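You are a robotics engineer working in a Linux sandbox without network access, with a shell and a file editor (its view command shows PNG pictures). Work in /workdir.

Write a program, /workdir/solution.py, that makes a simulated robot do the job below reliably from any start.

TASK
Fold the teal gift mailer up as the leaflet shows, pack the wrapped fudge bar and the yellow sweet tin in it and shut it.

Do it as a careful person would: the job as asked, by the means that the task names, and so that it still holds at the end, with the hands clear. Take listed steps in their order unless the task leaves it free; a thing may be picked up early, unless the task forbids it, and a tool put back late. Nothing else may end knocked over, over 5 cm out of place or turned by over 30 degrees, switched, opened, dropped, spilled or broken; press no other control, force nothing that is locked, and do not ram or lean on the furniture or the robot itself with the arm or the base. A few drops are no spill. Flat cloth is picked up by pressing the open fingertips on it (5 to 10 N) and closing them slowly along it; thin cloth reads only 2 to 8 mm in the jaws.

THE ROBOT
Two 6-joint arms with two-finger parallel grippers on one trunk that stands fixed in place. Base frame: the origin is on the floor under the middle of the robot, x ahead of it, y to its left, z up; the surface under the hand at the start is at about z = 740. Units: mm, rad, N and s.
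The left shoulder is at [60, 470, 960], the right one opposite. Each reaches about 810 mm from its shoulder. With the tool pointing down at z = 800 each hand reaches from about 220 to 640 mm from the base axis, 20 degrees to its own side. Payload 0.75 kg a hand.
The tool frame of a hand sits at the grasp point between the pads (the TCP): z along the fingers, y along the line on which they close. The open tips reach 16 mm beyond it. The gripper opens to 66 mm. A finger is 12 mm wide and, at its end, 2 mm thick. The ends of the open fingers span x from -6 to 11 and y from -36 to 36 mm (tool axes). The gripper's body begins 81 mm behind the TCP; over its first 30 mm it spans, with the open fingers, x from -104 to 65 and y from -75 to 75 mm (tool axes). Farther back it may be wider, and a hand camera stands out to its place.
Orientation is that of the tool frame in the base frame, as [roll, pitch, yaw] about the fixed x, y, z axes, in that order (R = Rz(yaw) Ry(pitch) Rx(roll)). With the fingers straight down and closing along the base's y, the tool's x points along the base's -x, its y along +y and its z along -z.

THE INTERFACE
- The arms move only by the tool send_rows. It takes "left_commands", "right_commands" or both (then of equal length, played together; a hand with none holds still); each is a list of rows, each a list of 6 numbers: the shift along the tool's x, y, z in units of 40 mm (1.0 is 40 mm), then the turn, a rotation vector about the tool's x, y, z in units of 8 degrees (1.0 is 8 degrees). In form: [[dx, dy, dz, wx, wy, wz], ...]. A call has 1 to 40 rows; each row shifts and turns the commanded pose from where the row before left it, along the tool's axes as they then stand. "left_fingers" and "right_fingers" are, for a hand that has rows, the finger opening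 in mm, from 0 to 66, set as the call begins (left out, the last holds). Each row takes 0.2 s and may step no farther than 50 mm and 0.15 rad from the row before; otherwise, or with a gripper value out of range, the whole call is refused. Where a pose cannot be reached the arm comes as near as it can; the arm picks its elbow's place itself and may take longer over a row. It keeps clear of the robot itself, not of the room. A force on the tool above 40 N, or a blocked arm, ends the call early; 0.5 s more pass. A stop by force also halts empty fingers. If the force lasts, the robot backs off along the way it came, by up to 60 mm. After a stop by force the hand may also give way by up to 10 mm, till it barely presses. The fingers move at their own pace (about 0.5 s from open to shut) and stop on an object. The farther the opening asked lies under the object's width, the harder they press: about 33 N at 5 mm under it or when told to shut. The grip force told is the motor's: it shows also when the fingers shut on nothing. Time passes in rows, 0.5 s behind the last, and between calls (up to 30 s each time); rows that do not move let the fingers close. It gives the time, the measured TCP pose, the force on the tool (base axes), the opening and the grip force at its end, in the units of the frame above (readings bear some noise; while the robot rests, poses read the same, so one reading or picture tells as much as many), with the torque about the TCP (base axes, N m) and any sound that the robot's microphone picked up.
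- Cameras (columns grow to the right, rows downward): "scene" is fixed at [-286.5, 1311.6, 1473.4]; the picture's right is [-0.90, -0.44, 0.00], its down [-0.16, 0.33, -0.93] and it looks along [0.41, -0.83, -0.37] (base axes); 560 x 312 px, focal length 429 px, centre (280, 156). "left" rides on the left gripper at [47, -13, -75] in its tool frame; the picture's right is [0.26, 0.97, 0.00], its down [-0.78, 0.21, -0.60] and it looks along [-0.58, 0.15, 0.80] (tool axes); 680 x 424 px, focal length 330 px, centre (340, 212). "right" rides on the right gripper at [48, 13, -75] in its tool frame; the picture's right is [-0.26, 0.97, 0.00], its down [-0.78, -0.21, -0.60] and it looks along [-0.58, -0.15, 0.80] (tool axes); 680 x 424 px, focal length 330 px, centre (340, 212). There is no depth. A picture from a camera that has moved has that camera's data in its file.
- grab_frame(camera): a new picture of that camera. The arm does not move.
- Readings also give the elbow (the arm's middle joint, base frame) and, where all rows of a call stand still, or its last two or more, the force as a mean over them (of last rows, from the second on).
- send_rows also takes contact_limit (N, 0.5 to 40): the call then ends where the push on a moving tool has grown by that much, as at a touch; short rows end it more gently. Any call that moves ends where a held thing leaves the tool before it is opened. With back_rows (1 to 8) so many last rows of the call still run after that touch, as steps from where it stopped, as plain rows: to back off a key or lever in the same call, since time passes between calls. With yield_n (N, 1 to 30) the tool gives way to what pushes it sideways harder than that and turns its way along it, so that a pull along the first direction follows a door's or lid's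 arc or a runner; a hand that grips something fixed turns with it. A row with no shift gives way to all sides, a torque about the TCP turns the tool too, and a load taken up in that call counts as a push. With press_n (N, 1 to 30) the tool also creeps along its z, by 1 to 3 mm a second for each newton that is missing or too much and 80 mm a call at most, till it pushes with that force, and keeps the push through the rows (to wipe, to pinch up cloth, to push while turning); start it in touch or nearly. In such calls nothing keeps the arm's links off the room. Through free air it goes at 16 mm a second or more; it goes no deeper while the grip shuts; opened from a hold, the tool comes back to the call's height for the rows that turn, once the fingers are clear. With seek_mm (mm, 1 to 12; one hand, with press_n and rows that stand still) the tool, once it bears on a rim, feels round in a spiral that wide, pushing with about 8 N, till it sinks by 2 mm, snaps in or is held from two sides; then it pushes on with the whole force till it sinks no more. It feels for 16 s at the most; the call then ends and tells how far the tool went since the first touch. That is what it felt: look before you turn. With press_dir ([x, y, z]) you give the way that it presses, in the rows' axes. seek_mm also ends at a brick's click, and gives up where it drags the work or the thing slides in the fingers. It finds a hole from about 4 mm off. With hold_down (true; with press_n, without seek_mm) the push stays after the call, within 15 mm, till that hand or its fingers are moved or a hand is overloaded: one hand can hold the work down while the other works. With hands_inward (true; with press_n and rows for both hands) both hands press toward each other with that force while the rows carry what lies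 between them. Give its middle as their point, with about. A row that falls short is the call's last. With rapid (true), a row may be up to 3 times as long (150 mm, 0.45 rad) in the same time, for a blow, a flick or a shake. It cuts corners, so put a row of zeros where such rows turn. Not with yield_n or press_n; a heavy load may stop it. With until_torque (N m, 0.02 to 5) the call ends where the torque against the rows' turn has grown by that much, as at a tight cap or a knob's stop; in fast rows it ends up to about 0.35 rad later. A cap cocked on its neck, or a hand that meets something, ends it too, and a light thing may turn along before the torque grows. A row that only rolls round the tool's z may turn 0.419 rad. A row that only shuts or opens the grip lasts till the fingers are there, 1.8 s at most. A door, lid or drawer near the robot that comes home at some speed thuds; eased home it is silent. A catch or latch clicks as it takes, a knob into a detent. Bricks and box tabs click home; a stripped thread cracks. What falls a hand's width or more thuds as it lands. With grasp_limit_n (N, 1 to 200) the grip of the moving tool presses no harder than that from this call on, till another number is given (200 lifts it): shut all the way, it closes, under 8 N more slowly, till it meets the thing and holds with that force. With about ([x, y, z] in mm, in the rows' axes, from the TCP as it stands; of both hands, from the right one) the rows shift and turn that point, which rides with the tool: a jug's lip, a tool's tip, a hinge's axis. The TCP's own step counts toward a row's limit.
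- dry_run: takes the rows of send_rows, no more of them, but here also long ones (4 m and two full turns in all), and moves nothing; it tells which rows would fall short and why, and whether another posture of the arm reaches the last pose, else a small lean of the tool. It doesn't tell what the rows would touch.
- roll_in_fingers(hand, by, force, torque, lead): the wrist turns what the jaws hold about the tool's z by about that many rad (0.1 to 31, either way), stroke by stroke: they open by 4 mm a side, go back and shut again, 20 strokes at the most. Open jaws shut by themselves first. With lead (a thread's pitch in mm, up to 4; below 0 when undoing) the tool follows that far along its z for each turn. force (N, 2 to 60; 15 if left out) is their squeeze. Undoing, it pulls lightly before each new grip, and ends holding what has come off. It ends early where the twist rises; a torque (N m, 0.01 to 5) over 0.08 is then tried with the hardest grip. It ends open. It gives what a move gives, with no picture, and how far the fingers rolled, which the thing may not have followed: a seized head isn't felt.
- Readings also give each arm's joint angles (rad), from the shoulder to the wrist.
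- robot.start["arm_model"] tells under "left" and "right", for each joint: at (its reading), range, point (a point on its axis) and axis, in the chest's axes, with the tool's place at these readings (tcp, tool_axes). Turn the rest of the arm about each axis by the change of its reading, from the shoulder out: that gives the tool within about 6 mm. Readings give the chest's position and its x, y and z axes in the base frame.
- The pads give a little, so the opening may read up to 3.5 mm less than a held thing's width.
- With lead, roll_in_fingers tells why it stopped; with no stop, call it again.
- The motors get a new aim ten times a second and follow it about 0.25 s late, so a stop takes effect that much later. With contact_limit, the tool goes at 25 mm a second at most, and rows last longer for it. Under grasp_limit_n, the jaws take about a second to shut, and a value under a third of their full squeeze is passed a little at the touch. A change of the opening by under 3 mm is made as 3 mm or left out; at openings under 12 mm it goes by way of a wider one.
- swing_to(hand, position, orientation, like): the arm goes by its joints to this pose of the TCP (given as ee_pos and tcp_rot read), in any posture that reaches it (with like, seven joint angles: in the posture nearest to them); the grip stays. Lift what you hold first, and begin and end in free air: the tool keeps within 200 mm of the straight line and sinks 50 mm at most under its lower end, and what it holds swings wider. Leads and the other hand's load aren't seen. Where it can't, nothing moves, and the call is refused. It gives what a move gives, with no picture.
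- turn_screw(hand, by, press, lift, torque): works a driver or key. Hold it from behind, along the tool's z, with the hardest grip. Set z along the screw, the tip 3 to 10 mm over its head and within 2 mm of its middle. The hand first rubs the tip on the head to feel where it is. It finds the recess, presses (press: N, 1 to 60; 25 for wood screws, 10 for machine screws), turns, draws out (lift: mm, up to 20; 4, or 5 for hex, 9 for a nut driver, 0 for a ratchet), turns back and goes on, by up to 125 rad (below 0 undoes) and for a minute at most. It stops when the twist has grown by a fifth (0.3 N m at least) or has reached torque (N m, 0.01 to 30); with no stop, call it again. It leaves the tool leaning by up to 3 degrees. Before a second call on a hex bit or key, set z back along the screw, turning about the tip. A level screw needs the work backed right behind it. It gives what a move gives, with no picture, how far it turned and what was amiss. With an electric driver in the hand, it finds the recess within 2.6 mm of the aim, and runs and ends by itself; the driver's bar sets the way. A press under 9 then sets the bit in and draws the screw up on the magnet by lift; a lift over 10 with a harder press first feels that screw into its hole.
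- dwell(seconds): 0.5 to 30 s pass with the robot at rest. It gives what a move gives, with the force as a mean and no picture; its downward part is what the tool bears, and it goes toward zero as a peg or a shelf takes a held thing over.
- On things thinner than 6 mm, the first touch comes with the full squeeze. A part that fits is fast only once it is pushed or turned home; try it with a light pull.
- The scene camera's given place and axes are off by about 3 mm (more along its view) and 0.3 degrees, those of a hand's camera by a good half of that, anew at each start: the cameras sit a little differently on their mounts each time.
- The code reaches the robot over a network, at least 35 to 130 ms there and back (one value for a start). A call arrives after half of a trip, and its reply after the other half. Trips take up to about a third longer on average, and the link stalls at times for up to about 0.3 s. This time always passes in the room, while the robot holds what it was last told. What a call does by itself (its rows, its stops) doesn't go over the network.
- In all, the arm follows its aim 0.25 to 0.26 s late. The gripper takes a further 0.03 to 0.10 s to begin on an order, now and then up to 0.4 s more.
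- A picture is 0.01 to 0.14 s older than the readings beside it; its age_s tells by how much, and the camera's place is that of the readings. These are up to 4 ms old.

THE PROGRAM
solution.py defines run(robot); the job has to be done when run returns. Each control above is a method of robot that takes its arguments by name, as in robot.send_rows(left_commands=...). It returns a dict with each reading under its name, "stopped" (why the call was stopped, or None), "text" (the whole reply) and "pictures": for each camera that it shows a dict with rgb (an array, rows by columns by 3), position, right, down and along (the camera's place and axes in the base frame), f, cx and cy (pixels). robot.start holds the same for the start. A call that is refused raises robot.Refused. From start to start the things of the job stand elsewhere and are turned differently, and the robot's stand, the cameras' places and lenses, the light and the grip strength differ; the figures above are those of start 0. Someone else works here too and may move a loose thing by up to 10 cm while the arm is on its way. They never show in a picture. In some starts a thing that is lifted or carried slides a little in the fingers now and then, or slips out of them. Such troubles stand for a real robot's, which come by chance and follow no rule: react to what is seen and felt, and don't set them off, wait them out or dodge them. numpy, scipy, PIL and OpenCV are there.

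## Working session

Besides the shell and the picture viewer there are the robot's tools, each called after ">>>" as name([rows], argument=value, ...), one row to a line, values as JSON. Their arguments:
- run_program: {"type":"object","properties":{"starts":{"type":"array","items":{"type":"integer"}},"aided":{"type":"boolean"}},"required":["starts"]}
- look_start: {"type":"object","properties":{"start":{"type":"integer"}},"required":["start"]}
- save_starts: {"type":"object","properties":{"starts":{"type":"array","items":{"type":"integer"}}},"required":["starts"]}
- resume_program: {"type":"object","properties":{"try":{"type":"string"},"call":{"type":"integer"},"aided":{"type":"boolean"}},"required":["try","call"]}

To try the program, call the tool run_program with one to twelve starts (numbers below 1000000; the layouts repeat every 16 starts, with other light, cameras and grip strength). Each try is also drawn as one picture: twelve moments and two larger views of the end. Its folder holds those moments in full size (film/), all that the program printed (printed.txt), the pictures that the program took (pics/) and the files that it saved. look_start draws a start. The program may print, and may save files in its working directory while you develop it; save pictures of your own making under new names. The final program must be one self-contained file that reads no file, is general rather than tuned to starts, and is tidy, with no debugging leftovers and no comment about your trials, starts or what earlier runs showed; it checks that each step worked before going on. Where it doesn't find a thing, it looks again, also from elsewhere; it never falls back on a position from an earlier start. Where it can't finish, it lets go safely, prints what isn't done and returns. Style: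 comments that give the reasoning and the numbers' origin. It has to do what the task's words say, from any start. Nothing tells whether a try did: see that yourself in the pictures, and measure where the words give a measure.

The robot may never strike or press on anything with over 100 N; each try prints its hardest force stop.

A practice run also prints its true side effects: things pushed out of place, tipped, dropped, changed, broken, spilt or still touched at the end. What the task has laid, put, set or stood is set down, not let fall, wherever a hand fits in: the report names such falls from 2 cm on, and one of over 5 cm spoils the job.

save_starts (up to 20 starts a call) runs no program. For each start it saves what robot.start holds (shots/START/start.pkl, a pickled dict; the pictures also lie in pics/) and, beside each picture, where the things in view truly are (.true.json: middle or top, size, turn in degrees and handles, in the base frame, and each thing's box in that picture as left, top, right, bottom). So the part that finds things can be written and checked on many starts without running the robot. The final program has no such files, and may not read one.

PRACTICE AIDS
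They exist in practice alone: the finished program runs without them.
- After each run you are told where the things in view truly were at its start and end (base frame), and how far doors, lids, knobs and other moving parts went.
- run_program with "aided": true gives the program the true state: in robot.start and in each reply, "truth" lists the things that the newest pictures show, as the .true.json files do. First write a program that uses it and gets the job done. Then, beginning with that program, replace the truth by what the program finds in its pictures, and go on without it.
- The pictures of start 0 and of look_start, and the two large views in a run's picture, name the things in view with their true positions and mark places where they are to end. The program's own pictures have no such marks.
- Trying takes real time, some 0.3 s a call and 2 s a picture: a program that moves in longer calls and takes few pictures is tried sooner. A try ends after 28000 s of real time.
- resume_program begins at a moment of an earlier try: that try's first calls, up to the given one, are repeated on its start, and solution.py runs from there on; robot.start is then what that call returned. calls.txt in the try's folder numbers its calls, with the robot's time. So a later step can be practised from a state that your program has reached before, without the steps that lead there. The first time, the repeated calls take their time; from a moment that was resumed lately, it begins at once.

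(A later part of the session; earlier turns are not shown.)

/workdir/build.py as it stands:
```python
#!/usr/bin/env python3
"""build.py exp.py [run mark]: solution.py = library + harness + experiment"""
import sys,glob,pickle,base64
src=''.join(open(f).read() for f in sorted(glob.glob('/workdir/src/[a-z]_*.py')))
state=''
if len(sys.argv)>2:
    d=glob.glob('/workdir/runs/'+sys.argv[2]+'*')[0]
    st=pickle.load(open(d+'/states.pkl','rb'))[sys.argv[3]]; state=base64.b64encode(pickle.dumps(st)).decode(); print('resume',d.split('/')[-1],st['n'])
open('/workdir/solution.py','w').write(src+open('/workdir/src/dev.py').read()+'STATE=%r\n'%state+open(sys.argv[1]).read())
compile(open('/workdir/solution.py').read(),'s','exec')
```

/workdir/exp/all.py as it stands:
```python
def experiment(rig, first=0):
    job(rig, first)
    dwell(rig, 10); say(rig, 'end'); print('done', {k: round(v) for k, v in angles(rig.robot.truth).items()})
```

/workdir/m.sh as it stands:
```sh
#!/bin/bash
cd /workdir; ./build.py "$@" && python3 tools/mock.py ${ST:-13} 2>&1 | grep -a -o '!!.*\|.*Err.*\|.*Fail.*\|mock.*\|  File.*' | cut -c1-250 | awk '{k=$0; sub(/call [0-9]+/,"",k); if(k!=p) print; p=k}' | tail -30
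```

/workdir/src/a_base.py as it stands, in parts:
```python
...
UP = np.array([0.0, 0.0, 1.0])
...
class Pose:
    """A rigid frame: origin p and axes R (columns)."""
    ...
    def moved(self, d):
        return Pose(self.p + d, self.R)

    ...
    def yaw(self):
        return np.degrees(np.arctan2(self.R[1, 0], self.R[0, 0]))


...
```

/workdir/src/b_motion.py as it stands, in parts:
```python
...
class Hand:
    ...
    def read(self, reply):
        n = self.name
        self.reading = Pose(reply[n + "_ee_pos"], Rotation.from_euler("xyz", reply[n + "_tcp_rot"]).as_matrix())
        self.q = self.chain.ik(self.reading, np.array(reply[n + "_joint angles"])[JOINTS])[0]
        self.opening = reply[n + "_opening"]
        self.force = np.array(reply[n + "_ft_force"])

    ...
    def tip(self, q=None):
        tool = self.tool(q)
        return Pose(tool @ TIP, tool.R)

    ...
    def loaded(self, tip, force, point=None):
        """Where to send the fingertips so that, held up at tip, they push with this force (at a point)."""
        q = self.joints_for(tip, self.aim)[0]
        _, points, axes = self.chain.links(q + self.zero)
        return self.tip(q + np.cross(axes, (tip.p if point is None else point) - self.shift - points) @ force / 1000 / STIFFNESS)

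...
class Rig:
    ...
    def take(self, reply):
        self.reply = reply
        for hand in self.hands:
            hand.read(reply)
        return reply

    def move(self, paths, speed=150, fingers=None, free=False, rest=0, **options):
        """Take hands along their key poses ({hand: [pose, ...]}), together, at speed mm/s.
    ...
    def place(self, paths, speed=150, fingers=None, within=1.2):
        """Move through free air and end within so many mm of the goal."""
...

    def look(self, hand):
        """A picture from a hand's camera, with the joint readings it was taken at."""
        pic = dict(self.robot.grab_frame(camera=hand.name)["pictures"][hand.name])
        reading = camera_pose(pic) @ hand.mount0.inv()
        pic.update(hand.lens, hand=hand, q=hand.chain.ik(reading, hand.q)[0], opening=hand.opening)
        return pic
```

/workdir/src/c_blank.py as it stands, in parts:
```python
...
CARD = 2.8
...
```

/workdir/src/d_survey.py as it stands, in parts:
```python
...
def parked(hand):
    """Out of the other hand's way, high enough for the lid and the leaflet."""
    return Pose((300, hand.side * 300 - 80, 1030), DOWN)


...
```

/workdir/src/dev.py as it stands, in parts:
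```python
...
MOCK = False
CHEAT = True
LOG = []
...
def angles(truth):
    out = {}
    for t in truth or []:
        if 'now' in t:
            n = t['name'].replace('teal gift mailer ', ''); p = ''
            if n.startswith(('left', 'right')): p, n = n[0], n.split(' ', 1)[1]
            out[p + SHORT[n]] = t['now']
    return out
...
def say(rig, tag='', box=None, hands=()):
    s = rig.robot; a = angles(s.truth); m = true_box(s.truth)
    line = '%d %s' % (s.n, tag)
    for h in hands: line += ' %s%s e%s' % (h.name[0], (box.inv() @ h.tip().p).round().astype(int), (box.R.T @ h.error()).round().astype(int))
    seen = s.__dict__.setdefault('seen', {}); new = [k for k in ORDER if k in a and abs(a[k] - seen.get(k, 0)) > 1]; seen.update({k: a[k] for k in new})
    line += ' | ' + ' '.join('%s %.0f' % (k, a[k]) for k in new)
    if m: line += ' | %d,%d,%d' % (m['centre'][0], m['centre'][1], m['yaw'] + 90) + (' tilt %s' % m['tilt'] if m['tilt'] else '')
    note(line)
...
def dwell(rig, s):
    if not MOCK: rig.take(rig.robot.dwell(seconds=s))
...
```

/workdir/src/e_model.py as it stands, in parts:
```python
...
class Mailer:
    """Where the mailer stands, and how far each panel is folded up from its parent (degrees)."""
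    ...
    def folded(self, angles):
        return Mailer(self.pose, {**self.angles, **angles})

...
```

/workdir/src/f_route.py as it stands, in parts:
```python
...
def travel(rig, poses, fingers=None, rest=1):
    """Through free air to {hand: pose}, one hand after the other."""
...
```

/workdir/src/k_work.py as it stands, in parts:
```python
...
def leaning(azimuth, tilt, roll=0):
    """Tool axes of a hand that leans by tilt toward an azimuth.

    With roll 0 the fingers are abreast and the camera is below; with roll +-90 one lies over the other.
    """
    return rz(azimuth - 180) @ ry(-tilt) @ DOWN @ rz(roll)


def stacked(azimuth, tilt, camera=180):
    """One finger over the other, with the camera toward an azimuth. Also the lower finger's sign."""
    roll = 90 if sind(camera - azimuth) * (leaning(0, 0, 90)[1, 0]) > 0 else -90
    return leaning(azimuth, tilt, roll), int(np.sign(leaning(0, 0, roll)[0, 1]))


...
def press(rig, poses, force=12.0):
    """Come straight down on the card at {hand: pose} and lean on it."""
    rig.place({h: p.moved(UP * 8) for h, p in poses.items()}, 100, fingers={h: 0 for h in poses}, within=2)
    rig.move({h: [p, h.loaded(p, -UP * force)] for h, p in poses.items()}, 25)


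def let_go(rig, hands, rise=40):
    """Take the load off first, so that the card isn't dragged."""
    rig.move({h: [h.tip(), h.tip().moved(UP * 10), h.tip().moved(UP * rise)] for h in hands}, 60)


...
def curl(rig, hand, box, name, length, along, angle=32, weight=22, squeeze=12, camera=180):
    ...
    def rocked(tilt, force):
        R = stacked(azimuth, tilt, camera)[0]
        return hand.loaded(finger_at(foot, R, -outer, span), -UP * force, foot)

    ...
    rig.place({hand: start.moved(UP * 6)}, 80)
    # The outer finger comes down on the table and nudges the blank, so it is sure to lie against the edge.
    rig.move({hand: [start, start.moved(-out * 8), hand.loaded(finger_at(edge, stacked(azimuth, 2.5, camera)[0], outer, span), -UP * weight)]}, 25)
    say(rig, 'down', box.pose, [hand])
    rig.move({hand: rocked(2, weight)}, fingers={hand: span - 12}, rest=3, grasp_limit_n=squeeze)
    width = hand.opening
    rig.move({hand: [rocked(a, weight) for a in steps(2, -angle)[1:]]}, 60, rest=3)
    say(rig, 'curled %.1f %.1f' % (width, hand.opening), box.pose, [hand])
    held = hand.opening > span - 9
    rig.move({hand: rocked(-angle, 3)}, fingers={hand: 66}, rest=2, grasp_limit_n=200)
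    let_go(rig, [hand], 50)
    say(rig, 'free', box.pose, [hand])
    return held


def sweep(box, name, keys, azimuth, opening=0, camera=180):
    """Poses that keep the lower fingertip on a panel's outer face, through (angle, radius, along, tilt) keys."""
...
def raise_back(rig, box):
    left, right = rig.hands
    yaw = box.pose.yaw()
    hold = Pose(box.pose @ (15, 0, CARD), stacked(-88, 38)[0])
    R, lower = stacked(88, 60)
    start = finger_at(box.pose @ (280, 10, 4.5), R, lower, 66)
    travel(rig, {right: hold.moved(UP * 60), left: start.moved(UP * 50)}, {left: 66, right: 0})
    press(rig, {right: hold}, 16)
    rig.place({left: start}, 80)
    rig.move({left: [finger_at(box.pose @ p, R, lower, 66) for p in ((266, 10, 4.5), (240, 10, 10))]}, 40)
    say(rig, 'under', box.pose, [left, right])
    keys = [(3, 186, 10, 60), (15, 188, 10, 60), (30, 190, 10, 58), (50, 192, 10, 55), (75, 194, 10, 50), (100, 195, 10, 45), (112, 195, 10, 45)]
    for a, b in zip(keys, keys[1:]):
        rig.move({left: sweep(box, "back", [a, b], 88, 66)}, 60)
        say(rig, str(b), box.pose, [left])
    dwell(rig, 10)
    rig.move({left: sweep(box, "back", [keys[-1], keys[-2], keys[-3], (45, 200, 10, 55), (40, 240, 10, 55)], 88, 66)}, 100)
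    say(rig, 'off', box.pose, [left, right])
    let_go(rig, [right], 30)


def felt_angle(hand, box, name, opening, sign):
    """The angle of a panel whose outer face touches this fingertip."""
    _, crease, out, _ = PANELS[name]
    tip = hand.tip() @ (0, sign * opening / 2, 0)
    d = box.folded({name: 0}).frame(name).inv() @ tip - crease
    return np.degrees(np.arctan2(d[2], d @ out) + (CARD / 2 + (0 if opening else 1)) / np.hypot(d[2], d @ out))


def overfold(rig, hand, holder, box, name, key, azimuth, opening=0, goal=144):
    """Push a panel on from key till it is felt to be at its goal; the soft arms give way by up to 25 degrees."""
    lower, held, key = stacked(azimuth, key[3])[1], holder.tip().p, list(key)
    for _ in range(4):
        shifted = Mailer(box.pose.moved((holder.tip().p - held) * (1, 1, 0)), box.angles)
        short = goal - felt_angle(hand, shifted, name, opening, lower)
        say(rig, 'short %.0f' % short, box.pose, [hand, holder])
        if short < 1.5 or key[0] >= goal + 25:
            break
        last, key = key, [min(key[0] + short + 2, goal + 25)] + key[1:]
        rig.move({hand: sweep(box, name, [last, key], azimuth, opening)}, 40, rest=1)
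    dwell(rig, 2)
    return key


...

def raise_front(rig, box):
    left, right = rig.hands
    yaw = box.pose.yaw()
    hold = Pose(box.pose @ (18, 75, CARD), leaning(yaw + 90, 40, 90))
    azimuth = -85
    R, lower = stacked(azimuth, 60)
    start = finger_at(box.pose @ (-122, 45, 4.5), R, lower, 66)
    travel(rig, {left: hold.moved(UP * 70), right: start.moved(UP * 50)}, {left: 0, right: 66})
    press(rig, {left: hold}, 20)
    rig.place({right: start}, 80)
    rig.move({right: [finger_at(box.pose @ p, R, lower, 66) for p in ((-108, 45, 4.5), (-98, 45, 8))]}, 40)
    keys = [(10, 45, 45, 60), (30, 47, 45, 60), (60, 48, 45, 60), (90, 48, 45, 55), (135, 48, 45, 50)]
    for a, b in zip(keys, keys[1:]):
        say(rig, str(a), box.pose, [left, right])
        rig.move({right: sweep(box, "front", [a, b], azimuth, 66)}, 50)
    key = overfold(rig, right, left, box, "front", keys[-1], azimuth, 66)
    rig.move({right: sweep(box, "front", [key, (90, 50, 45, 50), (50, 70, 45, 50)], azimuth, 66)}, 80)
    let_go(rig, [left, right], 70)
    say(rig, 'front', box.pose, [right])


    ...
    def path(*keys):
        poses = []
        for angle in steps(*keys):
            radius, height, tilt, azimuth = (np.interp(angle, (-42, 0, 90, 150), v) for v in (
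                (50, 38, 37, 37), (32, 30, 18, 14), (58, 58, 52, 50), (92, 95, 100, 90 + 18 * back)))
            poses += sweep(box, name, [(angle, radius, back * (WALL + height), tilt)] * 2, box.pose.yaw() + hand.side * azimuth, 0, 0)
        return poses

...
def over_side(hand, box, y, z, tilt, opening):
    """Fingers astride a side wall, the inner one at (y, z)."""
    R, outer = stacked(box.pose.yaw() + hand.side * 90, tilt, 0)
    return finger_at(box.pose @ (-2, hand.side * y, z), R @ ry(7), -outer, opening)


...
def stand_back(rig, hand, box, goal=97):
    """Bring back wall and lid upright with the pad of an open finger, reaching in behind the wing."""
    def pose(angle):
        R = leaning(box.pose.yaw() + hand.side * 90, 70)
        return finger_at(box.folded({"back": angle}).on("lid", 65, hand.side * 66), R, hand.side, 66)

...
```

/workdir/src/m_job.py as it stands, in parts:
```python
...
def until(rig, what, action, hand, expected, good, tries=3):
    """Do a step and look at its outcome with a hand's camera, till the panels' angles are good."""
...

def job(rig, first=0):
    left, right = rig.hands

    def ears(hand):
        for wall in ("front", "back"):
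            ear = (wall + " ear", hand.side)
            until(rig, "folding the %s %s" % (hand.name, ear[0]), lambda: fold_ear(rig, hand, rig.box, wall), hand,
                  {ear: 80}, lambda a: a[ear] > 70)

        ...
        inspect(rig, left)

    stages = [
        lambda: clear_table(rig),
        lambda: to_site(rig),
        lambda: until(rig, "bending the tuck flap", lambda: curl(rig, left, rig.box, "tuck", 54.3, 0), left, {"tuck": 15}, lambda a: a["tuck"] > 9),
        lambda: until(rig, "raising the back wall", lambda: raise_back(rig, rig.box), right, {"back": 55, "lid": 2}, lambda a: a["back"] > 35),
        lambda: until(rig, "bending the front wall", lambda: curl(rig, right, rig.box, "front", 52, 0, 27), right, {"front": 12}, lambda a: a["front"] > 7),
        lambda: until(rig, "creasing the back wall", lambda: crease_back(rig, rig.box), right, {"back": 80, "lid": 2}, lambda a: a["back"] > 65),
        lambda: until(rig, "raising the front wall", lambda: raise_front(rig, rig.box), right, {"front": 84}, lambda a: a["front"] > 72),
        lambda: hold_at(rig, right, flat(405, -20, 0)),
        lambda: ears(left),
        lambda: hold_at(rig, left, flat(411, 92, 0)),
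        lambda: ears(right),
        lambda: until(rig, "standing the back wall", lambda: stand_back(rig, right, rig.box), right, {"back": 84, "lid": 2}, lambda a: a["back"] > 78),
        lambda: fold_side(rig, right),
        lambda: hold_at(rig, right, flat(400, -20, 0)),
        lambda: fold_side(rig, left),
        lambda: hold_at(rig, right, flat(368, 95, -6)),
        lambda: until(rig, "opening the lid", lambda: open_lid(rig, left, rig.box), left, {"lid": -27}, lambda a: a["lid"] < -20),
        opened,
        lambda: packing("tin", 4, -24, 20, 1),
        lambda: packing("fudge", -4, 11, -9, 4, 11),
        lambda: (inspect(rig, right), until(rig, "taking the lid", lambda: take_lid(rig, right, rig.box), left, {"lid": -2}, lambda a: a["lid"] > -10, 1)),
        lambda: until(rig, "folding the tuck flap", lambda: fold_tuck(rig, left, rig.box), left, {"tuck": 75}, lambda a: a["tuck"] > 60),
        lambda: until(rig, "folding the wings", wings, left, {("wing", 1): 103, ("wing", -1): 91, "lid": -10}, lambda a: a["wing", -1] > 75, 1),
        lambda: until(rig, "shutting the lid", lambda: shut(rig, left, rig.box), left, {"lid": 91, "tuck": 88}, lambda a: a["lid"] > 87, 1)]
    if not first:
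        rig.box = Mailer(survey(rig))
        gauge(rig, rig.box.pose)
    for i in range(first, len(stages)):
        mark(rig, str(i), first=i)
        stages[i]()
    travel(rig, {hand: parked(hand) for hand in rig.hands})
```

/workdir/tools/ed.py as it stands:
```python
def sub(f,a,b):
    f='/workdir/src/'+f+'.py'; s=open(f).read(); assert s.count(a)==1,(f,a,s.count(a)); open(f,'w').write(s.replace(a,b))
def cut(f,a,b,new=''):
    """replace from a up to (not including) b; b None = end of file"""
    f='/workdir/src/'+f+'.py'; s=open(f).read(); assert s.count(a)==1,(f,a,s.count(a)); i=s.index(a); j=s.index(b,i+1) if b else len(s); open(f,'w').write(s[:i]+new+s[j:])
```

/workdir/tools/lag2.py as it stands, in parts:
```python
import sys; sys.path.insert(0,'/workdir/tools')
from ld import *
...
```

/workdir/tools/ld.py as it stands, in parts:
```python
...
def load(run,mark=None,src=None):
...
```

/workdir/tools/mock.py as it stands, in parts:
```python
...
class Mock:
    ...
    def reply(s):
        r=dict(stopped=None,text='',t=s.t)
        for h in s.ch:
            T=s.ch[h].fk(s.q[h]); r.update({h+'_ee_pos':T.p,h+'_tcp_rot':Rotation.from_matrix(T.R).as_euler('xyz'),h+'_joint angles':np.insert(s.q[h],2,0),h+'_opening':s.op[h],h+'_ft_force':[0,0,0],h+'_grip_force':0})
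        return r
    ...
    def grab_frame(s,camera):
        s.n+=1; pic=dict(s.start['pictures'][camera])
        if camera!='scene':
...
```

```bash
cd /workdir && python3 - <<'E'
import sys; sys.path.insert(0,'/workdir/tools')
from ed import *
sub('k_work','''    held = hand.opening > span - 9
    rig.move({hand: rocked(-angle, 3)}, fingers={hand: 66}, rest=2, grasp_limit_n=200)
''','''    rig.move({hand: rocked(-angle, 9)})        # opening drives the lower finger down, so most of the load goes first
    rig.move({hand: rocked(-angle, 0)}, fingers={hand: 66}, rest=2, grasp_limit_n=200)
''')
sub('k_work','''    say(rig, 'free', box.pose, [hand])
    return held
''','''    say(rig, 'free', box.pose, [hand])
''')
cut('k_work','def overfold(','def raise_front','''def overfold(rig, hand, box, name, key, goal, azimuth, opening=0):
    """Push a panel on from a key till it is felt to be at its goal; the soft arm gives way by up to 25 degrees."""
    lower = stacked(azimuth, key[3])[1]
    for _ in range(4):
        short = goal - felt_angle(hand, box, name, opening, lower)
        say(rig, 'short %.0f' % short, box.pose, rig.hands)
        if short < 1.5 or key[0] >= goal + 25:
            break
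        last, key = key, (min(key[0] + short + 2, goal + 25), *key[1:])
        rig.move({hand: sweep(box, name, [last, key], azimuth, opening)}, 40, rest=1)
    return key


def dragged(box, holder, hold):
    """The mailer, moved as far as the fingertips that press on it have given way since hold."""
    return Mailer(box.pose.moved((holder.tip().p - hold.p) * (1, 1, 0)), box.angles)


def crease_back(rig, box):
    left, right = rig.hands
    hold = Pose(box.pose @ (-50, -80, CARD), leaning(box.pose.yaw() - 146, 43, 105))
    keys = [(35, 200, -40, 70), (40, 140, -50, 70), (60, 125, -55, 70), (80, 80, -55, 65), (100, 50, -55, 55), (145, 50, -55, 45)]
    travel(rig, {right: hold.moved(UP * 50), left: sweep(box, "back", keys[:1] * 2, 88)[0]}, {left: 0, right: 0})
    press(rig, {right: hold}, 20)
    hold = right.tip()
    rig.move({left: sweep(box, "back", keys, 88)}, 70)
    # From here on the folding finger pins the mailer by itself, and the lid needs the holder's room.
    box = dragged(box, right, hold)
    rig.box = box.folded({"back": 130})
    say(rig, 'pinned', box.pose, [left, right])
    let_go(rig, [right], 10)
    travel(rig, {right: parked(right)})
    key = overfold(rig, left, box, "back", keys[-1], 160, 88)
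    rig.dwell(2)
    rig.move({left: sweep(box, "back", [key, (90, 48, -55, 55), (25, 110, -55, 55)], 88)}, 80)
    say(rig, 'off', box.pose, [left, right])
    let_go(rig, [left], 60)
    say(rig, 'back', box.pose, [left])


''')
sub('k_work','''    press(rig, {left: hold}, 20)
    rig.place({right: start}, 80)''','''    press(rig, {left: hold}, 20)
    hold = left.tip()
    rig.place({right: start}, 80)''')
sub('k_work','''    key = overfold(rig, right, left, box, "front", keys[-1], azimuth, 66)
''','''    key = overfold(rig, right, dragged(box, left, hold), "front", keys[-1], 145, azimuth, 66)
    rig.dwell(2)
''')
sub('k_work','    dwell(rig, 10)\n','    rig.dwell(10)\n')
sub('b_motion','''    def look(self, hand):''','''    def dwell(self, seconds):
        self.take(self.robot.dwell(seconds=seconds))

    def look(self, hand):''')
sub('k_work','''    for _ in range(4):
        rig.move({hand: over_side(hand, box, 80''','''    for _ in range(9):
        rig.move({hand: over_side(hand, box, 80''')
sub('m_job','''right, {"back": 80, "lid": 2}, lambda a: a["back"] > 65),''','''right, {"back": 86, "lid": 2}, lambda a: a["back"] > 65),''')
sub('m_job','''        lambda: until(rig, "standing the back wall", lambda: stand_back(rig, right, rig.box), right, {"back": 84, "lid": 2}, lambda a: a["back"] > 78),''',
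'''        lambda: rig.box.angles["back"] > 82 or until(rig, "standing the back wall", lambda: stand_back(rig, right, rig.box), right, {"back": 84, "lid": 2}, lambda a: True),''')
E
grep -n "dwell" tools/mock.py; cat tools/mock.py | head -80
```

```text
"""kinematic dry run of solution.py: reach, joint limits, clearance of hands from table, platform and each other"""
import sys,pickle,json,os,io,contextlib; sys.path.insert(0,'/workdir')
import numpy as np, solution as S
from solution import *
from scipy.spatial import cKDTree
def boxpts(x,y,z,st=8):
    g=np.stack(np.meshgrid(*[np.linspace(a,b,max(2,int((b-a)/st)+1)) for a,b in (x,y,z)],indexing='ij'),-1)
    m=np.ones(g.shape[:3],bool); m[1:-1,1:-1,1:-1]=False; return g[m]
def hand_points(side,opening):
    P={}
    f=[]
    for sg in (1,-1):
        c=finger_corners(sg,opening).reshape(3,4,3)
        for a,b in ((0,1),(1,2)):
            for u in np.linspace(0,1,12):
                q=c[a]*(1-u)+c[b]*u
                for v in np.linspace(0,1,5):
                    for w in (0,.5,1): f.append((q[0]*(1-v)+q[2]*v)*(1-w)+(q[1]*(1-v)+q[3]*v)*w)
    P['fingers']=np.array(f)
    P['rail']=np.vstack([boxpts((-30,22),(-75,75),(-112,-81)),boxpts((-25,25),(-opening/2-27,opening/2+27),(-85,-66)),boxpts((-30,25),(-35,35),(-180,-112))])
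    P['d405']=np.vstack([boxpts((-104,-58),(-22,22),(-135,-84)),boxpts((-60,-30),(-15,15),(-135,-105))])
    P['cam']=np.vstack([boxpts((42,65),(-side*13-12,-side*13+12),(-98,-74)),boxpts((20,45),(-side*13-4,-side*13+4),(-96,-86))])
    P['wrist']=boxpts((-25,25),(-25,25),(-235,-180))
    return P
class Mock:
    Refused=Exception
    def __init__(s,start):
        s.start=start; s.ch={h:Chain(start,h) for h in ('left','right')}; s.q={h:s.ch[h].at.copy() for h in s.ch}; s.cmd={h:s.ch[h].tool for h in s.ch}; s.op={h:66 for h in s.ch}; s.t=0; s.n=0; s.hands=None; s.trace=[]
    def reply(s):
        r=dict(stopped=None,text='',t=s.t)
        for h in s.ch:
            T=s.ch[h].fk(s.q[h]); r.update({h+'_ee_pos':T.p,h+'_tcp_rot':Rotation.from_matrix(T.R).as_euler('xyz'),h+'_joint angles':np.insert(s.q[h],2,0),h+'_opening':s.op[h],h+'_ft_force':[0,0,0],h+'_grip_force':0})
        return r
    def send_rows(s,**k):
        s.n+=1; cnt=max(len(k.get(h+'_commands',[])) for h in s.ch); warn={}
        for i in range(cnt):
            pts={}; body={}
            for h in s.ch:
                s.op[h]=k.get(h+'_fingers',s.op[h])
                if h+'_commands' in k:
                    r=np.array(k[h+'_commands'][i]); s.cmd[h]=s.cmd[h]@Pose(r[:3]*40,rot(r[3:]*np.radians(8))); q,e=s.ch[h].ik(s.cmd[h],s.q[h])
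                    if e>2: warn[h+' short']=round(e)
                    if np.abs(q-s.q[h]).max()>.45: warn[h+' jump']=round(np.abs(q-s.q[h]).max(),2)
                    if abs(q[4])<.15: warn[h+' singular']=round(q[4],2)
                    if q[2]<.55: warn[h+' stretched']=min(warn.get(h+' stretched',9),round(q[2],2))
                    lim=np.minimum(q-s.ch[h].range[:,0],s.ch[h].range[:,1]-q)
                    if lim.min()<.06: warn[h+' limit%d'%lim.argmin()]=min(warn.get(h+' limit%d'%lim.argmin(),9),round(lim.min(),2))
                    s.q[h]=q
                H=getattr(s.hands,h) if s.hands else None
                T=H.tool(s.q[h]) if H else s.ch[h].fk(s.q[h]); P=hand_points(1 if h=='left' else -1,s.op[h]); L=s.ch[h].links(s.q[h])[1]
                W={a:T@b for a,b in P.items()}; W['fore']=(np.linspace(L[2],L[4],20)[:,None]+np.vstack([np.eye(3),-np.eye(3)])*25).reshape(-1,3)
                for a,p in W.items():
                    if a!='fingers' and p[:,2].min()<TABLE+8: warn[h+' '+a+' table']=min(warn.get(h+' '+a+' table',99),round(p[:,2].min()-TABLE))
                    d=np.maximum(p[:,0]-190,np.maximum(p[:,2]-855,770-p[:,2])).min()
                    if d<10: warn[h+' '+a+' platform']=min(warn.get(h+' '+a+' platform',99),round(d))
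                    for nm,d in (('sill',np.maximum.reduce([680-p[:,0],225-p[:,1],p[:,2]-885]).min()),('wall',(745-p[:,0]).min()),('leaflet',np.maximum.reduce([(400+.6*(p[:,2]-740)-p[:,0])*.86,p[:,1]+305,p[:,2]-1030]).min())):
                        if d<10: warn[h+' '+a+' '+nm]=min(warn.get(h+' '+a+' '+nm,99),round(d))
                body[h]=np.vstack([v for a,v in W.items() if a!='fingers'])
                pts[h]=np.vstack(list(W.values()))
            if s.hands and s.hands.box and os.environ.get('BOX'):
                for h in s.ch:
                    if h+'_commands' not in k: continue
                    for n in PANELS:
                        o=PANELS[n][3]; loc=s.hands.box.frame(n).inv()@body[h]; near=loc[(np.abs(loc[:,2]-1.4)<12)&(loc[:,:2]>o.min(0)[:2]-12).all(1)&(loc[:,:2]<o.max(0)[:2]+12).all(1)]
                        for p in near:
                            d=np.hypot(max(0,-cv2.pointPolygonTest(o[:,:2].astype('f4'),(float(p[0]),float(p[1])),True)),p[2]-1.4)
                            if d<12: warn[h,n]=min(warn.get((h,n),99),round(d))
            d=cKDTree(pts['left']).query(pts['right'],distance_upper_bound=40)[0].min()
            if d<15: warn['hands']=min(warn.get('hands',99),round(d))
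            s.t+=.2
        s.t+=.55
        if warn: print('   !! call',s.n,warn)
        return s.reply()
    def grab_frame(s,camera):
        s.n+=1; pic=dict(s.start['pictures'][camera])
        if camera!='scene':
            h=getattr(s.hands,camera); c=s.ch[camera].fk(s.q[camera])@h.mount0; pic.update(position=c.p,right=c.R[:,0],down=c.R[:,1],along=c.R[:,2])
        return dict(stopped=None,text='',pictures={camera:pic})
def loaded(s,tip,force,point=None):
    q=s.joints_for(tip,s.aim)[0]; _,points,axes=s.chain.links(q+s.zero)
```

```bash
cd /workdir && sed -n 80,140p tools/mock.py; python3 - <<'E'
import sys; sys.path.insert(0,'/workdir/tools')
s=open('/workdir/tools/mock.py').read()
s=s.replace("    def grab_frame(s,camera):","    def dwell(s,seconds): s.n+=1; s.t+=seconds; return s.reply()\n    def grab_frame(s,camera):")
open('/workdir/tools/mock.py','w').write(s)
E
time ./m.sh exp/all.py 057_start0 4
```

```text
    q=s.joints_for(tip,s.aim)[0]; _,points,axes=s.chain.links(q+s.zero)
    q=q+np.cross(axes,(tip.p if point is None else point)-s.shift-points)@force/1000/STIFFNESS
    lim=np.minimum(q-s.chain.range[:,0],s.chain.range[:,1]-q)
    if lim.min()<.05: print('\n   !! loaded',s.name,'limit',lim.argmin(),round(lim.min(),1),sys._getframe(1).f_code.co_name)
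    return tip
def main(n):
    st=pickle.load(open(f'/workdir/shots/{n}/start.pkl','rb')); m=Mock(st)
    t=[t for t in json.load(open(f'/workdir/shots/{n}/pics/000_scene.true.json'))['things'] if t['name']=='teal gift mailer'][0]
    S.survey=lambda rig: flat(*t['centre'][:2],t['yaw']+90)
    S.locate_flat=lambda rig,hand,guess: (rig.look(hand),guess)[1]
    T={w:[flat(*t['centre'][:2],t['yaw']) for t in json.load(open(f'/workdir/shots/{n}/pics/000_scene.true.json'))['things'] if w in t['name']][0] for w in THINGS}
    def spot(rig,hand):
        rig.things.update({**T,**rig.things}); return {k:Pose(v.p,rz((v.yaw()+90)%180-90)) for k,v in rig.things.items()}
    S.spot_things=spot; S.holding=lambda h,n: True; S.fit_mailer=lambda v,g,s: (0,g[0],np.eye(19))
    S.MOCK=True; S.Hand.loaded=loaded
    if S.STATE:
        import base64; rig,extra=restore(m,unplain(pickle.loads(base64.b64decode(S.STATE)))); m.n=rig.robot.n
        for h in rig.hands: m.q[h.name]=h.aim.copy(); m.cmd[h.name]=h.command=h.chain.fk(h.aim); m.op[h.name]=h.opening; h.q=h.aim.copy()
    else: rig,extra=Rig(Spy(m)),{}
    for h in rig.hands: h.sag*=0;h.sag_load*=0;h.friction*=0;h.friction_load*=0
    m.hands=rig; rig.robot.rig=rig
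    S.say=lambda rig,tag='',*a,**k: print(rig.robot.n,tag,end='; ')
    S.note=lambda *a: print(*a)
    S.experiment(rig,**extra); print('\nmock time %.0f s, %d calls'%(m.t,m.n))
if __name__=='__main__': main(int(sys.argv[1]))
resume 057_start0 140
!! call 152 {'right wrist leaflet': 1}
!! call 153 {'right wrist leaflet': 0, 'right fore leaflet': 10}
!! call 154 {'right wrist leaflet': -1, 'right fore leaflet': 8}
!! call 156 {'right wrist leaflet': 0}
!! call 165 {'left rail platform': 9}
!! call 174 {'hands': 13}
!! call 190 {'left d405 platform': 9}
!! call 220 {'right d405 platform': 9}
mock time 779 s, 486 calls
real	1m0.712s
user	1m0.634s
sys	0m0.117s
```

```bash
cd /workdir && python3 - <<'E'
import sys; sys.path.insert(0,'/workdir/tools')
from ed import *
sub('m_job','def job(rig, first=0):','def job(rig, first=0, last=99):')
sub('m_job','for i in range(first, len(stages)):','for i in range(first, min(last + 1, len(stages))):')
sub('dev','CHEAT = True','CHEAT = False')
E
cat > exp/part.py <<'E'
def experiment(rig, first=0):
    job(rig, first, 8)
    say(rig, 'end'); print('done', {k: round(v) for k, v in angles(rig.robot.truth).items()})
E
./build.py exp/part.py 057_start0 4
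```

```text
resume 057_start0 140
```

>>> resume_program(try="057_start0", call=140, aided=true)

```text
start 0: the program ran to its end; ended at 457 s after 83 calls; force stops 0; side effects: giftbox front is still touched; picture: runs/058_start0/film.png
truly, at the start (base frame, mm): teal gift mailer middle [428.0, -168.0, 741.0], turned -125.0 degrees; wrapped fudge bar middle [351.0, 206.0, 749.0], turned 28.0 degrees; teal gift mailer inside top [431.0, -170.0, 743.0], turned -125.0 degrees; yellow sweet tin middle [446.0, 108.0, 749.0], turned 41.0 degrees; teal gift mailer right outer wall middle [359.0, -265.0, 741.0], turned to -0.0 degrees (shut 90.0, open 0.0); teal gift mailer right front ear middle [298.0, -209.0, 741.0], turned to -0.0 degrees (shut 90.0, open 0.0); teal gift mailer front wall middle [359.0, -120.0, 741.0], turned to 0.0 degrees (shut 90.0, open 0.0); teal gift mailer right wall top middle [339.0, -293.0, 741.0], turned to 0.0 degrees (shut 90.0, open 0.0); teal gift mailer right back ear middle [432.0, -304.0, 741.0], turned to 0.0 degrees (shut 90.0, open 0.0); teal gift mailer right inner wall middle [320.0, -320.0, 741.0], turned to 0.0 degrees (shut 90.0, open 0.0); teal gift mailer back wall middle [496.0, -217.0, 741.0], turned to -0.0 degrees (shut 90.0, open 0.0); teal gift mailer left front ear middle [423.0, -32.0, 741.0], turned to -0.0 degrees (shut 90.0, open 0.0); teal gift mailer left outer wall middle [497.0, -71.0, 741.0], turned to -0.0 degrees (shut 90.0, open 0.0); teal gift mailer right lid wing middle [506.0, -346.0, 741.0], turned to 0.0 degrees (shut 90.0, open 0.0); teal gift mailer lid middle [564.0, -264.0, 741.0], turned to -0.0 degrees (shut 90.0, open 0.0); teal gift mailer left back ear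 middle [558.0, -127.0, 741.0], turned to 0.0 degrees (shut 90.0, open 0.0)
truly, at the end (base frame, mm): teal gift mailer middle [277.0, -336.0, 955.0], turned 1.0 degrees; wrapped fudge bar middle [298.0, 329.0, 749.0], turned 0.0 degrees; yellow sweet tin middle [300.0, 259.0, 749.0], turned 0.0 degrees; teal gift mailer front wall middle [264.0, -378.0, 1017.0], turned to 50.9 degrees (shut 90.0, open 0.0); teal gift mailer right front ear middle [370.0, -380.0, 1039.0], turned to -7.8 degrees (shut 90.0, open 0.0); teal gift mailer right outer wall middle [393.0, -334.0, 980.0], turned to 0.5 degrees (shut 90.0, open 0.0); teal gift mailer left front ear middle [178.0, -355.0, 997.0], turned to 82.8 degrees (shut 90.0, open 0.0); teal gift mailer back wall middle [280.0, -268.0, 939.0], turned to 72.9 degrees (shut 90.0, open 0.0); teal gift mailer right back ear middle [387.0, -267.0, 959.0], turned to -6.5 degrees (shut 90.0, open 0.0); teal gift mailer right inner wall middle [459.0, -333.0, 995.0], turned to 0.0 degrees (shut 90.0, open 0.0); teal gift mailer left back ear middle [189.0, -284.0, 937.0], turned to 79.0 degrees (shut 90.0, open 0.0); teal gift mailer left outer wall middle [161.0, -337.0, 929.0], turned to 0.3 degrees (shut 90.0, open 0.0); teal gift mailer lid middle [270.0, -201.0, 984.0], turned to 0.5 degrees (shut 90.0, open 0.0); teal gift mailer right lid wing middle [367.0, -200.0, 1006.0], turned to 0.1 degrees (shut 90.0, open 0.0); teal gift mailer left wall top middle [128.0, -337.0, 922.0], turned to 0.3 degrees (shut 90.0, open 0.0); teal gift mailer left lid wing middle [172.0, -201.0, 963.0], turned to 0.1 degrees (shut 90.0, open 0.0)
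truly, parts that move: teal gift mailer right outer wall turns from 90 (shut) to 0 (open) degrees: -0 at the start, -0.1 to 0.6 on the way, 0.5 at the end; teal gift mailer right front ear turns from 90 (shut) to 0 (open) degrees: -0 at the start, -23.5 to -0 on the way, -7.8 at the end; teal gift mailer front wall turns from 90 (shut) to 0 (open) degrees: 0 at the start, 0 to 145 on the way, 50.9 at the end; teal gift mailer right wall top turns from 90 (shut) to 0 (open) degrees: 0 at the start, 0 to 0.4 on the way, 0.1 at the end; teal gift mailer right back ear turns from 90 (shut) to 0 (open) degrees: 0 at the start, -21.8 to 0.3 on the way, -6.5 at the end; teal gift mailer right inner wall turns from 90 (shut) to 0 (open) degrees: 0 at the start, 0 to 0.1 on the way, 0 at the end; teal gift mailer back wall turns from 90 (shut) to 0 (open) degrees: -0 at the start, -0 to 146 on the way, 72.9 at the end; teal gift mailer left front ear turns from 90 (shut) to 0 (open) degrees: -0 at the start, -23.5 to 163.4 on the way, 82.8 at the end
done {'FW': 51, 'rFE': -8, 'rO': 0, 'lFE': 83, 'rT': 0, 'BW': 73, 'rBE': -6, 'rI': 0, 'lBE': 79, 'lO': 0, 'LID': 0, 'rW': 0}
```

```bash
cd /workdir && cut -c1-200 runs/058_start0/log.txt
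```

```text
mark 4 140
== bending the front wall
146 down r[-76   0   2] e[15 -8 24] | BW 52 | 422,-48,73
148 curled 57.0 55.0 r[-71  -1  16] e[10 -8 26] | FW 33 | 422,-47,73
151 free r[-60  -2  72] e[4 0 3] | FW 12 BW 50 | 426,-40,73
153 seen 1 0.000 x 422(-0) y -43(-1) yaw 73(-0) FW 13(+1)
mark bending the front wall 153
mark 5 153
== creasing the back wall
158 pinned l[ 18 -64  43] e[ 4 -9 11] r[-48 -82   4] e[ 21 -11  34] | BW 134 LID 1 TF 16 | 426,-40,73
160 short 26 l[ 17 -64  42] e[ 3 -9 10] r[-358   16  283] e[ 1  1 -7] | BW 135 | 426,-40,73
161 short 12 l[  2 -70  37] e[ -3 -15  26] r[-359   16  283] e[ 0  1 -7] | BW 140 lBE -7 rBE -7 | 427,-53,71
162 short 8 l[ -2 -71  34] e[ -6 -16  34] r[-359   16  283] e[-1  1 -7] | BW 144 lBE -14 rBE -14 | 428,-56,72
164 off l[154 -57  51] e[ 0 -2  5] r[-359   17  283] e[-1  1 -7] | BW 84 lBE -7 rBE -7 | 421,-57,71
165 back l[156 -61 113] e[ 1 -3  3] |  | 421,-57,71
168 seen 1 0.000 x 418(+0) y -59(-0) yaw 70(-0) BW 83(-1) LID 2(+1) lBE -0(+7) rBE 0(+7)
mark creasing the back wall 168
mark 6 168
== raising the front wall
174 (10, 45, 45, 60) l[17 75  3] e[-15 -16  33] r[-86  53  35] e[-3  1 -2] | FW 13 | 422,-57,71
175 (30, 47, 45, 60) l[17 75  3] e[-15 -16  33] r[-82  53  48] e[-2  1 -4] | FW 26 | 422,-57,71
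176 (60, 48, 45, 60) l[17 75  3] e[-15 -16  33] r[-71  52  62] e[-8  0 -9] | FW 46 | 422,-57,71
177 (90, 48, 45, 55) l[18 75  3] e[-15 -16  33] r[-41  53  73] e[-4  0 -4] | FW 86 | 422,-57,71
178 short 12 l[17 75  3] e[-15 -16  33] r[-5 51 60] e[-4 -3 -1] | FW 134 | 422,-57,71
179 short 1 l[19 74  3] e[-14 -17  33] r[ 2 49 55] e[-4 -5  3] | FW 144 lFE -17 rFE -17 | 424,-54,73
182 front r[-80  52 150] e[-1  0  1] | FW 81 lFE -8 | 425,-54,73
185 seen 1 0.000 x 420(-1) y -58(-2) yaw 72(-0) FW 83(+2) lFE 0(+8) lBE -0(+7) rFE 0(+8)
mark raising the front wall 185
mark 7 185
187 seen 1 0.000 x 420(-1) y -58(-2) yaw 72(-0) lFE 0(+8) lBE -0(+7) rFE 0(+8)
193 gripped 1.8 r[-53 -40  34] e[ 1 -2  2] | FW 87 BW 81 rFE -8 | 425,-56,72 tilt 1
194 carried r[-53 -40  33] e[ 2 -2  1] |  | 410,-20,0
196 seen 1 0.000 x 408(+1) y -21(+0) yaw 0(+0) FW 83(-4) lFE 0(+8) lBE -0(+7) rFE 0(+8) rBE 0(+7)
mark 8 196
== folding the left front ear
201 10 l[-56 122  30] e[-4  0 -1] | lFE 11 | 411,-19,0
202 60 l[-27 107  26] e[-2  1 -1] | lFE 58 | 412,-20,-1
203 100 l[-18  84  21] e[ 1  3 -2] | lFE 98 | 412,-20,-1
204 158 l[-38  52  18] e[2 0 1] | lFE 163 | 411,-19,0
205 ear l[-27 146  55] e[ 0 -2  2] r[-55 -37  32] e[3 0 0] | lFE 83 | 411,-19,0
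207 seen 1 0.000 x 408(+0) y -20(+1) yaw -0(+0) lFE 80(-3)? lBE -0(+6) rFE 0(+8) rBE 0(+7)
209 seen 2 0.000 x 408(+0) y -20(+0) yaw -0(+0) lFE 80(-3)? lBE -0(+6) rFE 0(+8) rBE 0(+7)
mark folding the left front ear 209
== folding the left back ear
215 10 l[ 58 127  32] e[4 4 1] | BW 84 lBE 12 | 411,-18,0
216 60 l[ 30 111  29] e[3 5 0] | BW 88 lBE 52 | 411,-18,0
217 100 l[18 86 24] e[-2  5 -1] | BW 84 lBE 94 | 411,-18,0
218 158 l[38 55 17] e[-3  4 -1] | BW 73 lBE 157 | 412,-18,0
219 ear l[ 23 150  56] e[-2  2  1] r[-55 -38  32] e[3 0 0] | lBE 79 | 412,-18,0
221 seen 1 0.000 x 409(+1) y -20(+0) yaw -0(+0) lBE 82(+2) rFE 0(+8) rBE 0(+7)
mark folding the left back ear 221
223 end | FW 51 | 277,-336,91 tilt 40
```

```bash
cd /workdir && python3 - <<E
import pickle,numpy as np
for run,a,b in (('058_start0',156,164),('057_start0',155,161),('057_start8',160,168)):
    log,_=pickle.load(open('/workdir/runs/%s/log.pkl'%run,'rb'))
    for l in log:
        if a<=l[0]<=b: print(l[0],l[1],l[2]['t'],np.round(l[2]['left_ft_force']),np.round(l[2]['right_ft_force']),[t['now'] for t in l[2].get('truth') or [] if 'back wall' in t['name']])
E
for s in 0 3 8 15; do grep -a -A7 "== creasing" runs/057_start$s/log.txt | cut -c1-150; grep -a "stood\|^[0-9]* off.*BW" runs/057_start$s/log.txt | cut -c1-150; done
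```

```text
156 send_rows 305.3 [-8.  1.  3.] [-9. -5.  4.] [50.4]
157 send_rows 307.9 [-7.  1.  3.] [ 1.  2. 22.] [50.3]
158 send_rows 313.1 [-10.   9.   6.] [ 2.  1. 23.] [133.8]
159 send_rows 314.7 [-10.  10.   6.] [ 9.  4. -6.] [134.6]
160 send_rows 319.1 [-7.  8.  5.] [6. 3. 3.] [134.9]
161 send_rows 320.7 [-10.  10.  13.] [5. 2. 1.] [140.3]
162 send_rows 321.8 [-7.  9. 17.] [5. 2. 2.] [143.7]
163 dwell 324.4 [-5.  6. 14.] [5. 2. 2.] [146.0]
164 send_rows 327.7 [ 1. -2.  4.] [5. 2. 1.] [84.0]
155 send_rows 304.0 [-4.  1.  3.] [11.  5. -7.] [50.3]
156 send_rows 306.6 [-3.  1.  2.] [-4. -1. 22.] [50.3]
157 send_rows 311.8 [-11.  13.   4.] [-2. -2. 23.] [121.0]
158 send_rows 313.2 [-11.  14.  11.] [-4. -2. 23.] [140.0]
159 send_rows 314.2 [-12.  16.  11.] [-0. -2. 24.] [143.8]
160 dwell 316.8 [-8. 11. 10.] [-1. -3. 26.] [144.3]
161 send_rows 320.0 [ 2. -1.  2.] [-1. -1. 23.] [79.6]
160 send_rows 309.3 [-5.  1.  3.] [-10.  -5.   4.] [50.1]
161 send_rows 311.9 [-4.  2.  3.] [-4. -2. 25.] [50.0]
162 send_rows 317.4 [-8. 11.  5.] [-3. -2. 25.] [120.1]
163 send_rows 318.8 [-8. 14. 11.] [-2. -1. 24.] [140.6]
164 send_rows 319.8 [-10.  16.  13.] [-3. -2. 24.] [143.8]
165 dwell 322.4 [-9. 14. 12.] [-2. -2. 25.] [145.0]
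166 send_rows 325.8 [1. 1. 3.] [-2. -1. 24.] [80.0]
167 send_rows 328.2 [10. -4. -3.] [10.  5. -5.] [80.0]
168 send_rows 331.0 [ 6. -5.  1.] [ 9.  5. -5.] [80.0]
== creasing the back wall
157 short 23 l[ 31 -67  42] e[ 12 -12   4] r[-50 -80   4] e[ 19 -10  34] | BW 121 | 425,-42,74
158 short 3 l[ 19 -68  32] e[ 12 -13  12] r[-50 -80   4] e[ 19 -10  34] | BW 140 lBE -10 rBE -10 | 425,-41,73
159 short -1 l[ 17 -69  30] e[ 11 -14  13] r[-50 -80   3] e[ 19 -10  34] | BW 144 lBE -19 rBE -19 | 426,-41,73
161 off l[156 -58  49] e[ 2 -3  3] r[-51 -80   3] e[ 18 -10  34] | BW 80 lBE -8 rBE -8 | 427,-41,72
162 back l[158 -59 107] e[ 1 -1 -1] |  | 427,-40,73
165 seen 1 0.000 x 424(+0) y -43(-1) yaw 72(-0) BW 79(-1) LID 2(+1) lBE -0(+8) rBE 0(+8)
mark creasing the back wall 165
136 off l[224   3 182] e[ 4 -2  0] r[15  0  3] e[15 -7 27] | BW 52 LID 1 TF 16 | 422,-48,73
161 off l[156 -58  49] e[ 2 -3  3] r[-51 -80   3] e[ 18 -10  34] | BW 80 lBE -8 rBE -8 | 427,-41,72
262 stood r[ 13 -69 128] e[ 7 -3  1] | BW 93 LID 3 | 415,96,0 tilt 1
263 off r[  68 -147  148] e[ 3 -1  0] | BW 80 LID 1 | 415,96,0 tilt 2
== creasing the back wall
139 short 17 l[ 23 -64  46] e[ 3 -9  8] r[-49 -81   5] e[ 19 -11  35] | BW 125 | 410,-48,75
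140 short 2 l[ 12 -64  37] e[ 3 -9 12] r[-50 -81   5] e[ 19 -11  34] | BW 139 lBE -8 rBE -8 | 411,-48,75
141 short -1 l[ 10 -64  35] e[ 3 -9 13] r[-50 -81   5] e[ 19 -11  34] | BW 142 lBE -14 rBE -14 | 411,-48,75
143 off l[155 -59  48] e[ 0 -4  2] r[-50 -81   5] e[ 19 -11  35] | BW 78 rBE -3 | 411,-48,75
144 back l[155 -63 110] e[ 0 -4  2] |  | 411,-48,75
147 seen 1 0.000 x 417(-0) y -52(-0) yaw 75(-0) BW 78(-0) LID 2(+1)
mark creasing the back wall 147
119 off l[221   3 181] e[ 2 -2 -1] r[15  0  4] e[15 -8 27] | BW 50 LID 1 TF 15 | 408,-54,75
143 off l[155 -59  48] e[ 0 -4  2] r[-50 -81   5] e[ 19 -11  35] | BW 78 rBE -3 | 411,-48,75
246 stood r[ 14 -70 127] e[ 8 -4  1] | BW 93 LID 4 | 407,95,1 tilt 3
247 off r[  66 -146  147] e[ 2  0 -1] | BW 78 LID 1 | 408,95,1 tilt 3
251 stood r[ 12 -71 126] e[ 7 -5  0] | FW 86 BW 93 LID 4 | 406,94,0 tilt 2
252 off r[  65 -146  146] e[ 2  0 -3] | FW 84 BW 78 LID 1 | 407,95,1 tilt 3
256 stood r[ 13 -72 125] e[ 8 -6 -1] | FW 86 BW 93 LID 4 | 406,94,0 tilt 3
257 off r[  66 -148  146] e[ 2 -2 -3] | FW 84 BW 78 LID 1 | 406,95,1 tilt 3
== creasing the back wall
162 short 24 l[ 34 -64  41] e[14 -9  2] r[-49 -80   4] e[ 19 -10  34] | BW 120 | 416,-52,74
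163 short 2 l[ 20 -67  30] e[ 13 -12  11] r[-50 -80   4] e[ 19 -10  33] | BW 141 lBE -11 rBE -11 | 417,-52,74
164 short -1 l[ 19 -67  28] e[ 13 -12  12] r[-50 -80   4] e[ 19 -10  33] | BW 144 lBE -19 rBE -19 | 417,-52,74
166 off l[156 -55  45] e[ 1  0 -1] r[-50 -80   4] e[ 19 -10  34] | BW 80 rBE -8 | 417,-53,74
167 back l[157 -56 106] e[ 1 -1  1] |  | 417,-53,74
170 seen 1 0.000 x 413(-1) y -55(-0) yaw 73(-0) BW 79(-1) LID 2(+1) lBE -0(+8) rBE 0(+8)
mark creasing the back wall 170
140 off l[222   7 179] e[ 2  2 -2] r[15  0  4] e[16 -7 26] | BW 51 LID 1 TF 14 | 416,-55,73
166 off l[156 -55  45] e[ 1  0 -1] r[-50 -80   4] e[ 19 -10  34] | BW 80 rBE -8 | 417,-53,74
267 stood r[ 12 -68 128] e[ 6 -2  2] | BW 93 LID 3 | 415,94,0 tilt 1
268 off r[  68 -147  149] e[ 3 -1  1] | BW 80 LID 1 | 415,95,0 tilt 2
== creasing the back wall
157 short 25 l[ 34 -67  41] e[ 14 -12   2] r[-49 -81   5] e[ 19 -11  35] | BW 121 | 418,-53,73
158 short 5 l[ 22 -71  31] e[ 16 -16  12] r[-50 -82   5] e[ 19 -11  35] | BW 142 lBE -13 rBE -13 | 421,-51,71
159 short 1 l[ 21 -73  29] e[ 16 -18  15] r[-50 -82   5] e[ 18 -12  35] | BW 145 lBE -23 rBE -23 | 423,-50,69
161 off l[155 -58  49] e[ 1 -3  3] r[-50 -82   5] e[ 18 -12  35] | BW 81 lBE -11 rBE -11 | 422,-51,70
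162 back l[156 -58 104] e[ 1  0 -4] |  | 422,-51,70
165 seen 1 0.001 x 423(+1) y -50(+0) yaw 70(-0) BW 80(-1) LID 2(+2) lBE -0(+11) rBE 0(+11)
mark creasing the back wall 165
135 off l[225   1 181] e[ 5 -5 -1] r[16 -2  5] e[17 -9 28] | BW 51 LID 1 TF 15 | 416,-57,73
161 off l[155 -58  49] e[ 1 -3  3] r[-50 -82   5] e[ 18 -12  35] | BW 81 lBE -11 rBE -11 | 422,-51,70
```

```bash
cd /workdir && python3 - <<'E'
import sys; sys.path.insert(0,'/workdir/tools')
from ed import *
cut('k_work','def overfold(','def raise_front','''def dragged(box, holder, hold):
    """The mailer, moved as far as the fingertips that press on it have given way since hold."""
    return Mailer(box.pose.moved((holder.tip().p - hold.p) * (1, 1, 0)), box.angles)


def crease_back(rig, box):
    left, right = rig.hands
    hold = Pose(box.pose @ (-50, -80, CARD), leaning(box.pose.yaw() - 146, 43, 105))
    keys = [(35, 200, -40, 70), (40, 140, -50, 70), (60, 125, -50, 70), (80, 90, -45, 65), (100, 72, -40, 55), (138, 72, -35, 45)]
    travel(rig, {right: hold.moved(UP * 50), left: sweep(box, "back", keys[:1] * 2, 88)[0]}, {left: 0, right: 0})
    press(rig, {right: hold}, 20)
    hold = right.tip()
    rig.move({left: sweep(box, "back", keys, 88)}, 70)
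    # From here on the folding finger pins the mailer by itself, and the lid needs the holder's room.
    box = dragged(box, right, hold)
    rig.box = box.folded({"back": 130})
    say(rig, 'pinned', box.pose, [left, right])
    let_go(rig, [right], 10)
    travel(rig, {right: parked(right)})
    down = sweep(box, "back", [(156, 72, -35, 45)] * 2, 88)[0]
    for force in (12, 17, 22):
        rig.move({left: left.loaded(down, -UP * force)}, 40, rest=2)
        say(rig, 'force %d %.0f' % (force, left.tip().p[2] - down.p[2]), box.pose, [left])
        if left.tip().p[2] < down.p[2]:
            break
    rig.dwell(2)
    rig.move({left: sweep(box, "back", [(145, 72, -35, 45), (90, 72, -40, 55), (25, 110, -50, 55)], 88)}, 80)
    say(rig, 'off', box.pose, [left, right])
    let_go(rig, [left], 60)
    say(rig, 'back', box.pose, [left])


''')
sub('k_work','''    key = overfold(rig, right, dragged(box, left, hold), "front", keys[-1], 145, azimuth, 66)
''','''    key = keys[-1]
    for _ in range(4):                        # the soft arm gives way, so the wall is pushed on till it is felt to be there
        short = 146 - felt_angle(right, dragged(box, left, hold), "front", 66, lower)
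        say(rig, 'short %.0f' % short, box.pose, rig.hands)
        if short < 1.5 or key[0] >= 170:
            break
        last, key = key, (min(key[0] + short + 2, 170), *key[1:])
        rig.move({right: sweep(box, "front", [last, key], azimuth, 66)}, 40, rest=1)
''')
sub('m_job','    travel(rig, {hand: parked(hand) for hand in rig.hands})','    travel(rig, {hand: parked(hand) for hand in rig.hands if not hand.holds})')
E
sed -i 's/first, 8/first, 5/' exp/part.py;  ./m.sh exp/part.py 058_start0 5
```

```text
resume 058_start0 153
!! call 155 {'right wrist leaflet': 7}
!! call 156 {'right wrist leaflet': 6}
!! call 160 {'right wrist leaflet': -4}
mock time 39 s, 170 calls
```

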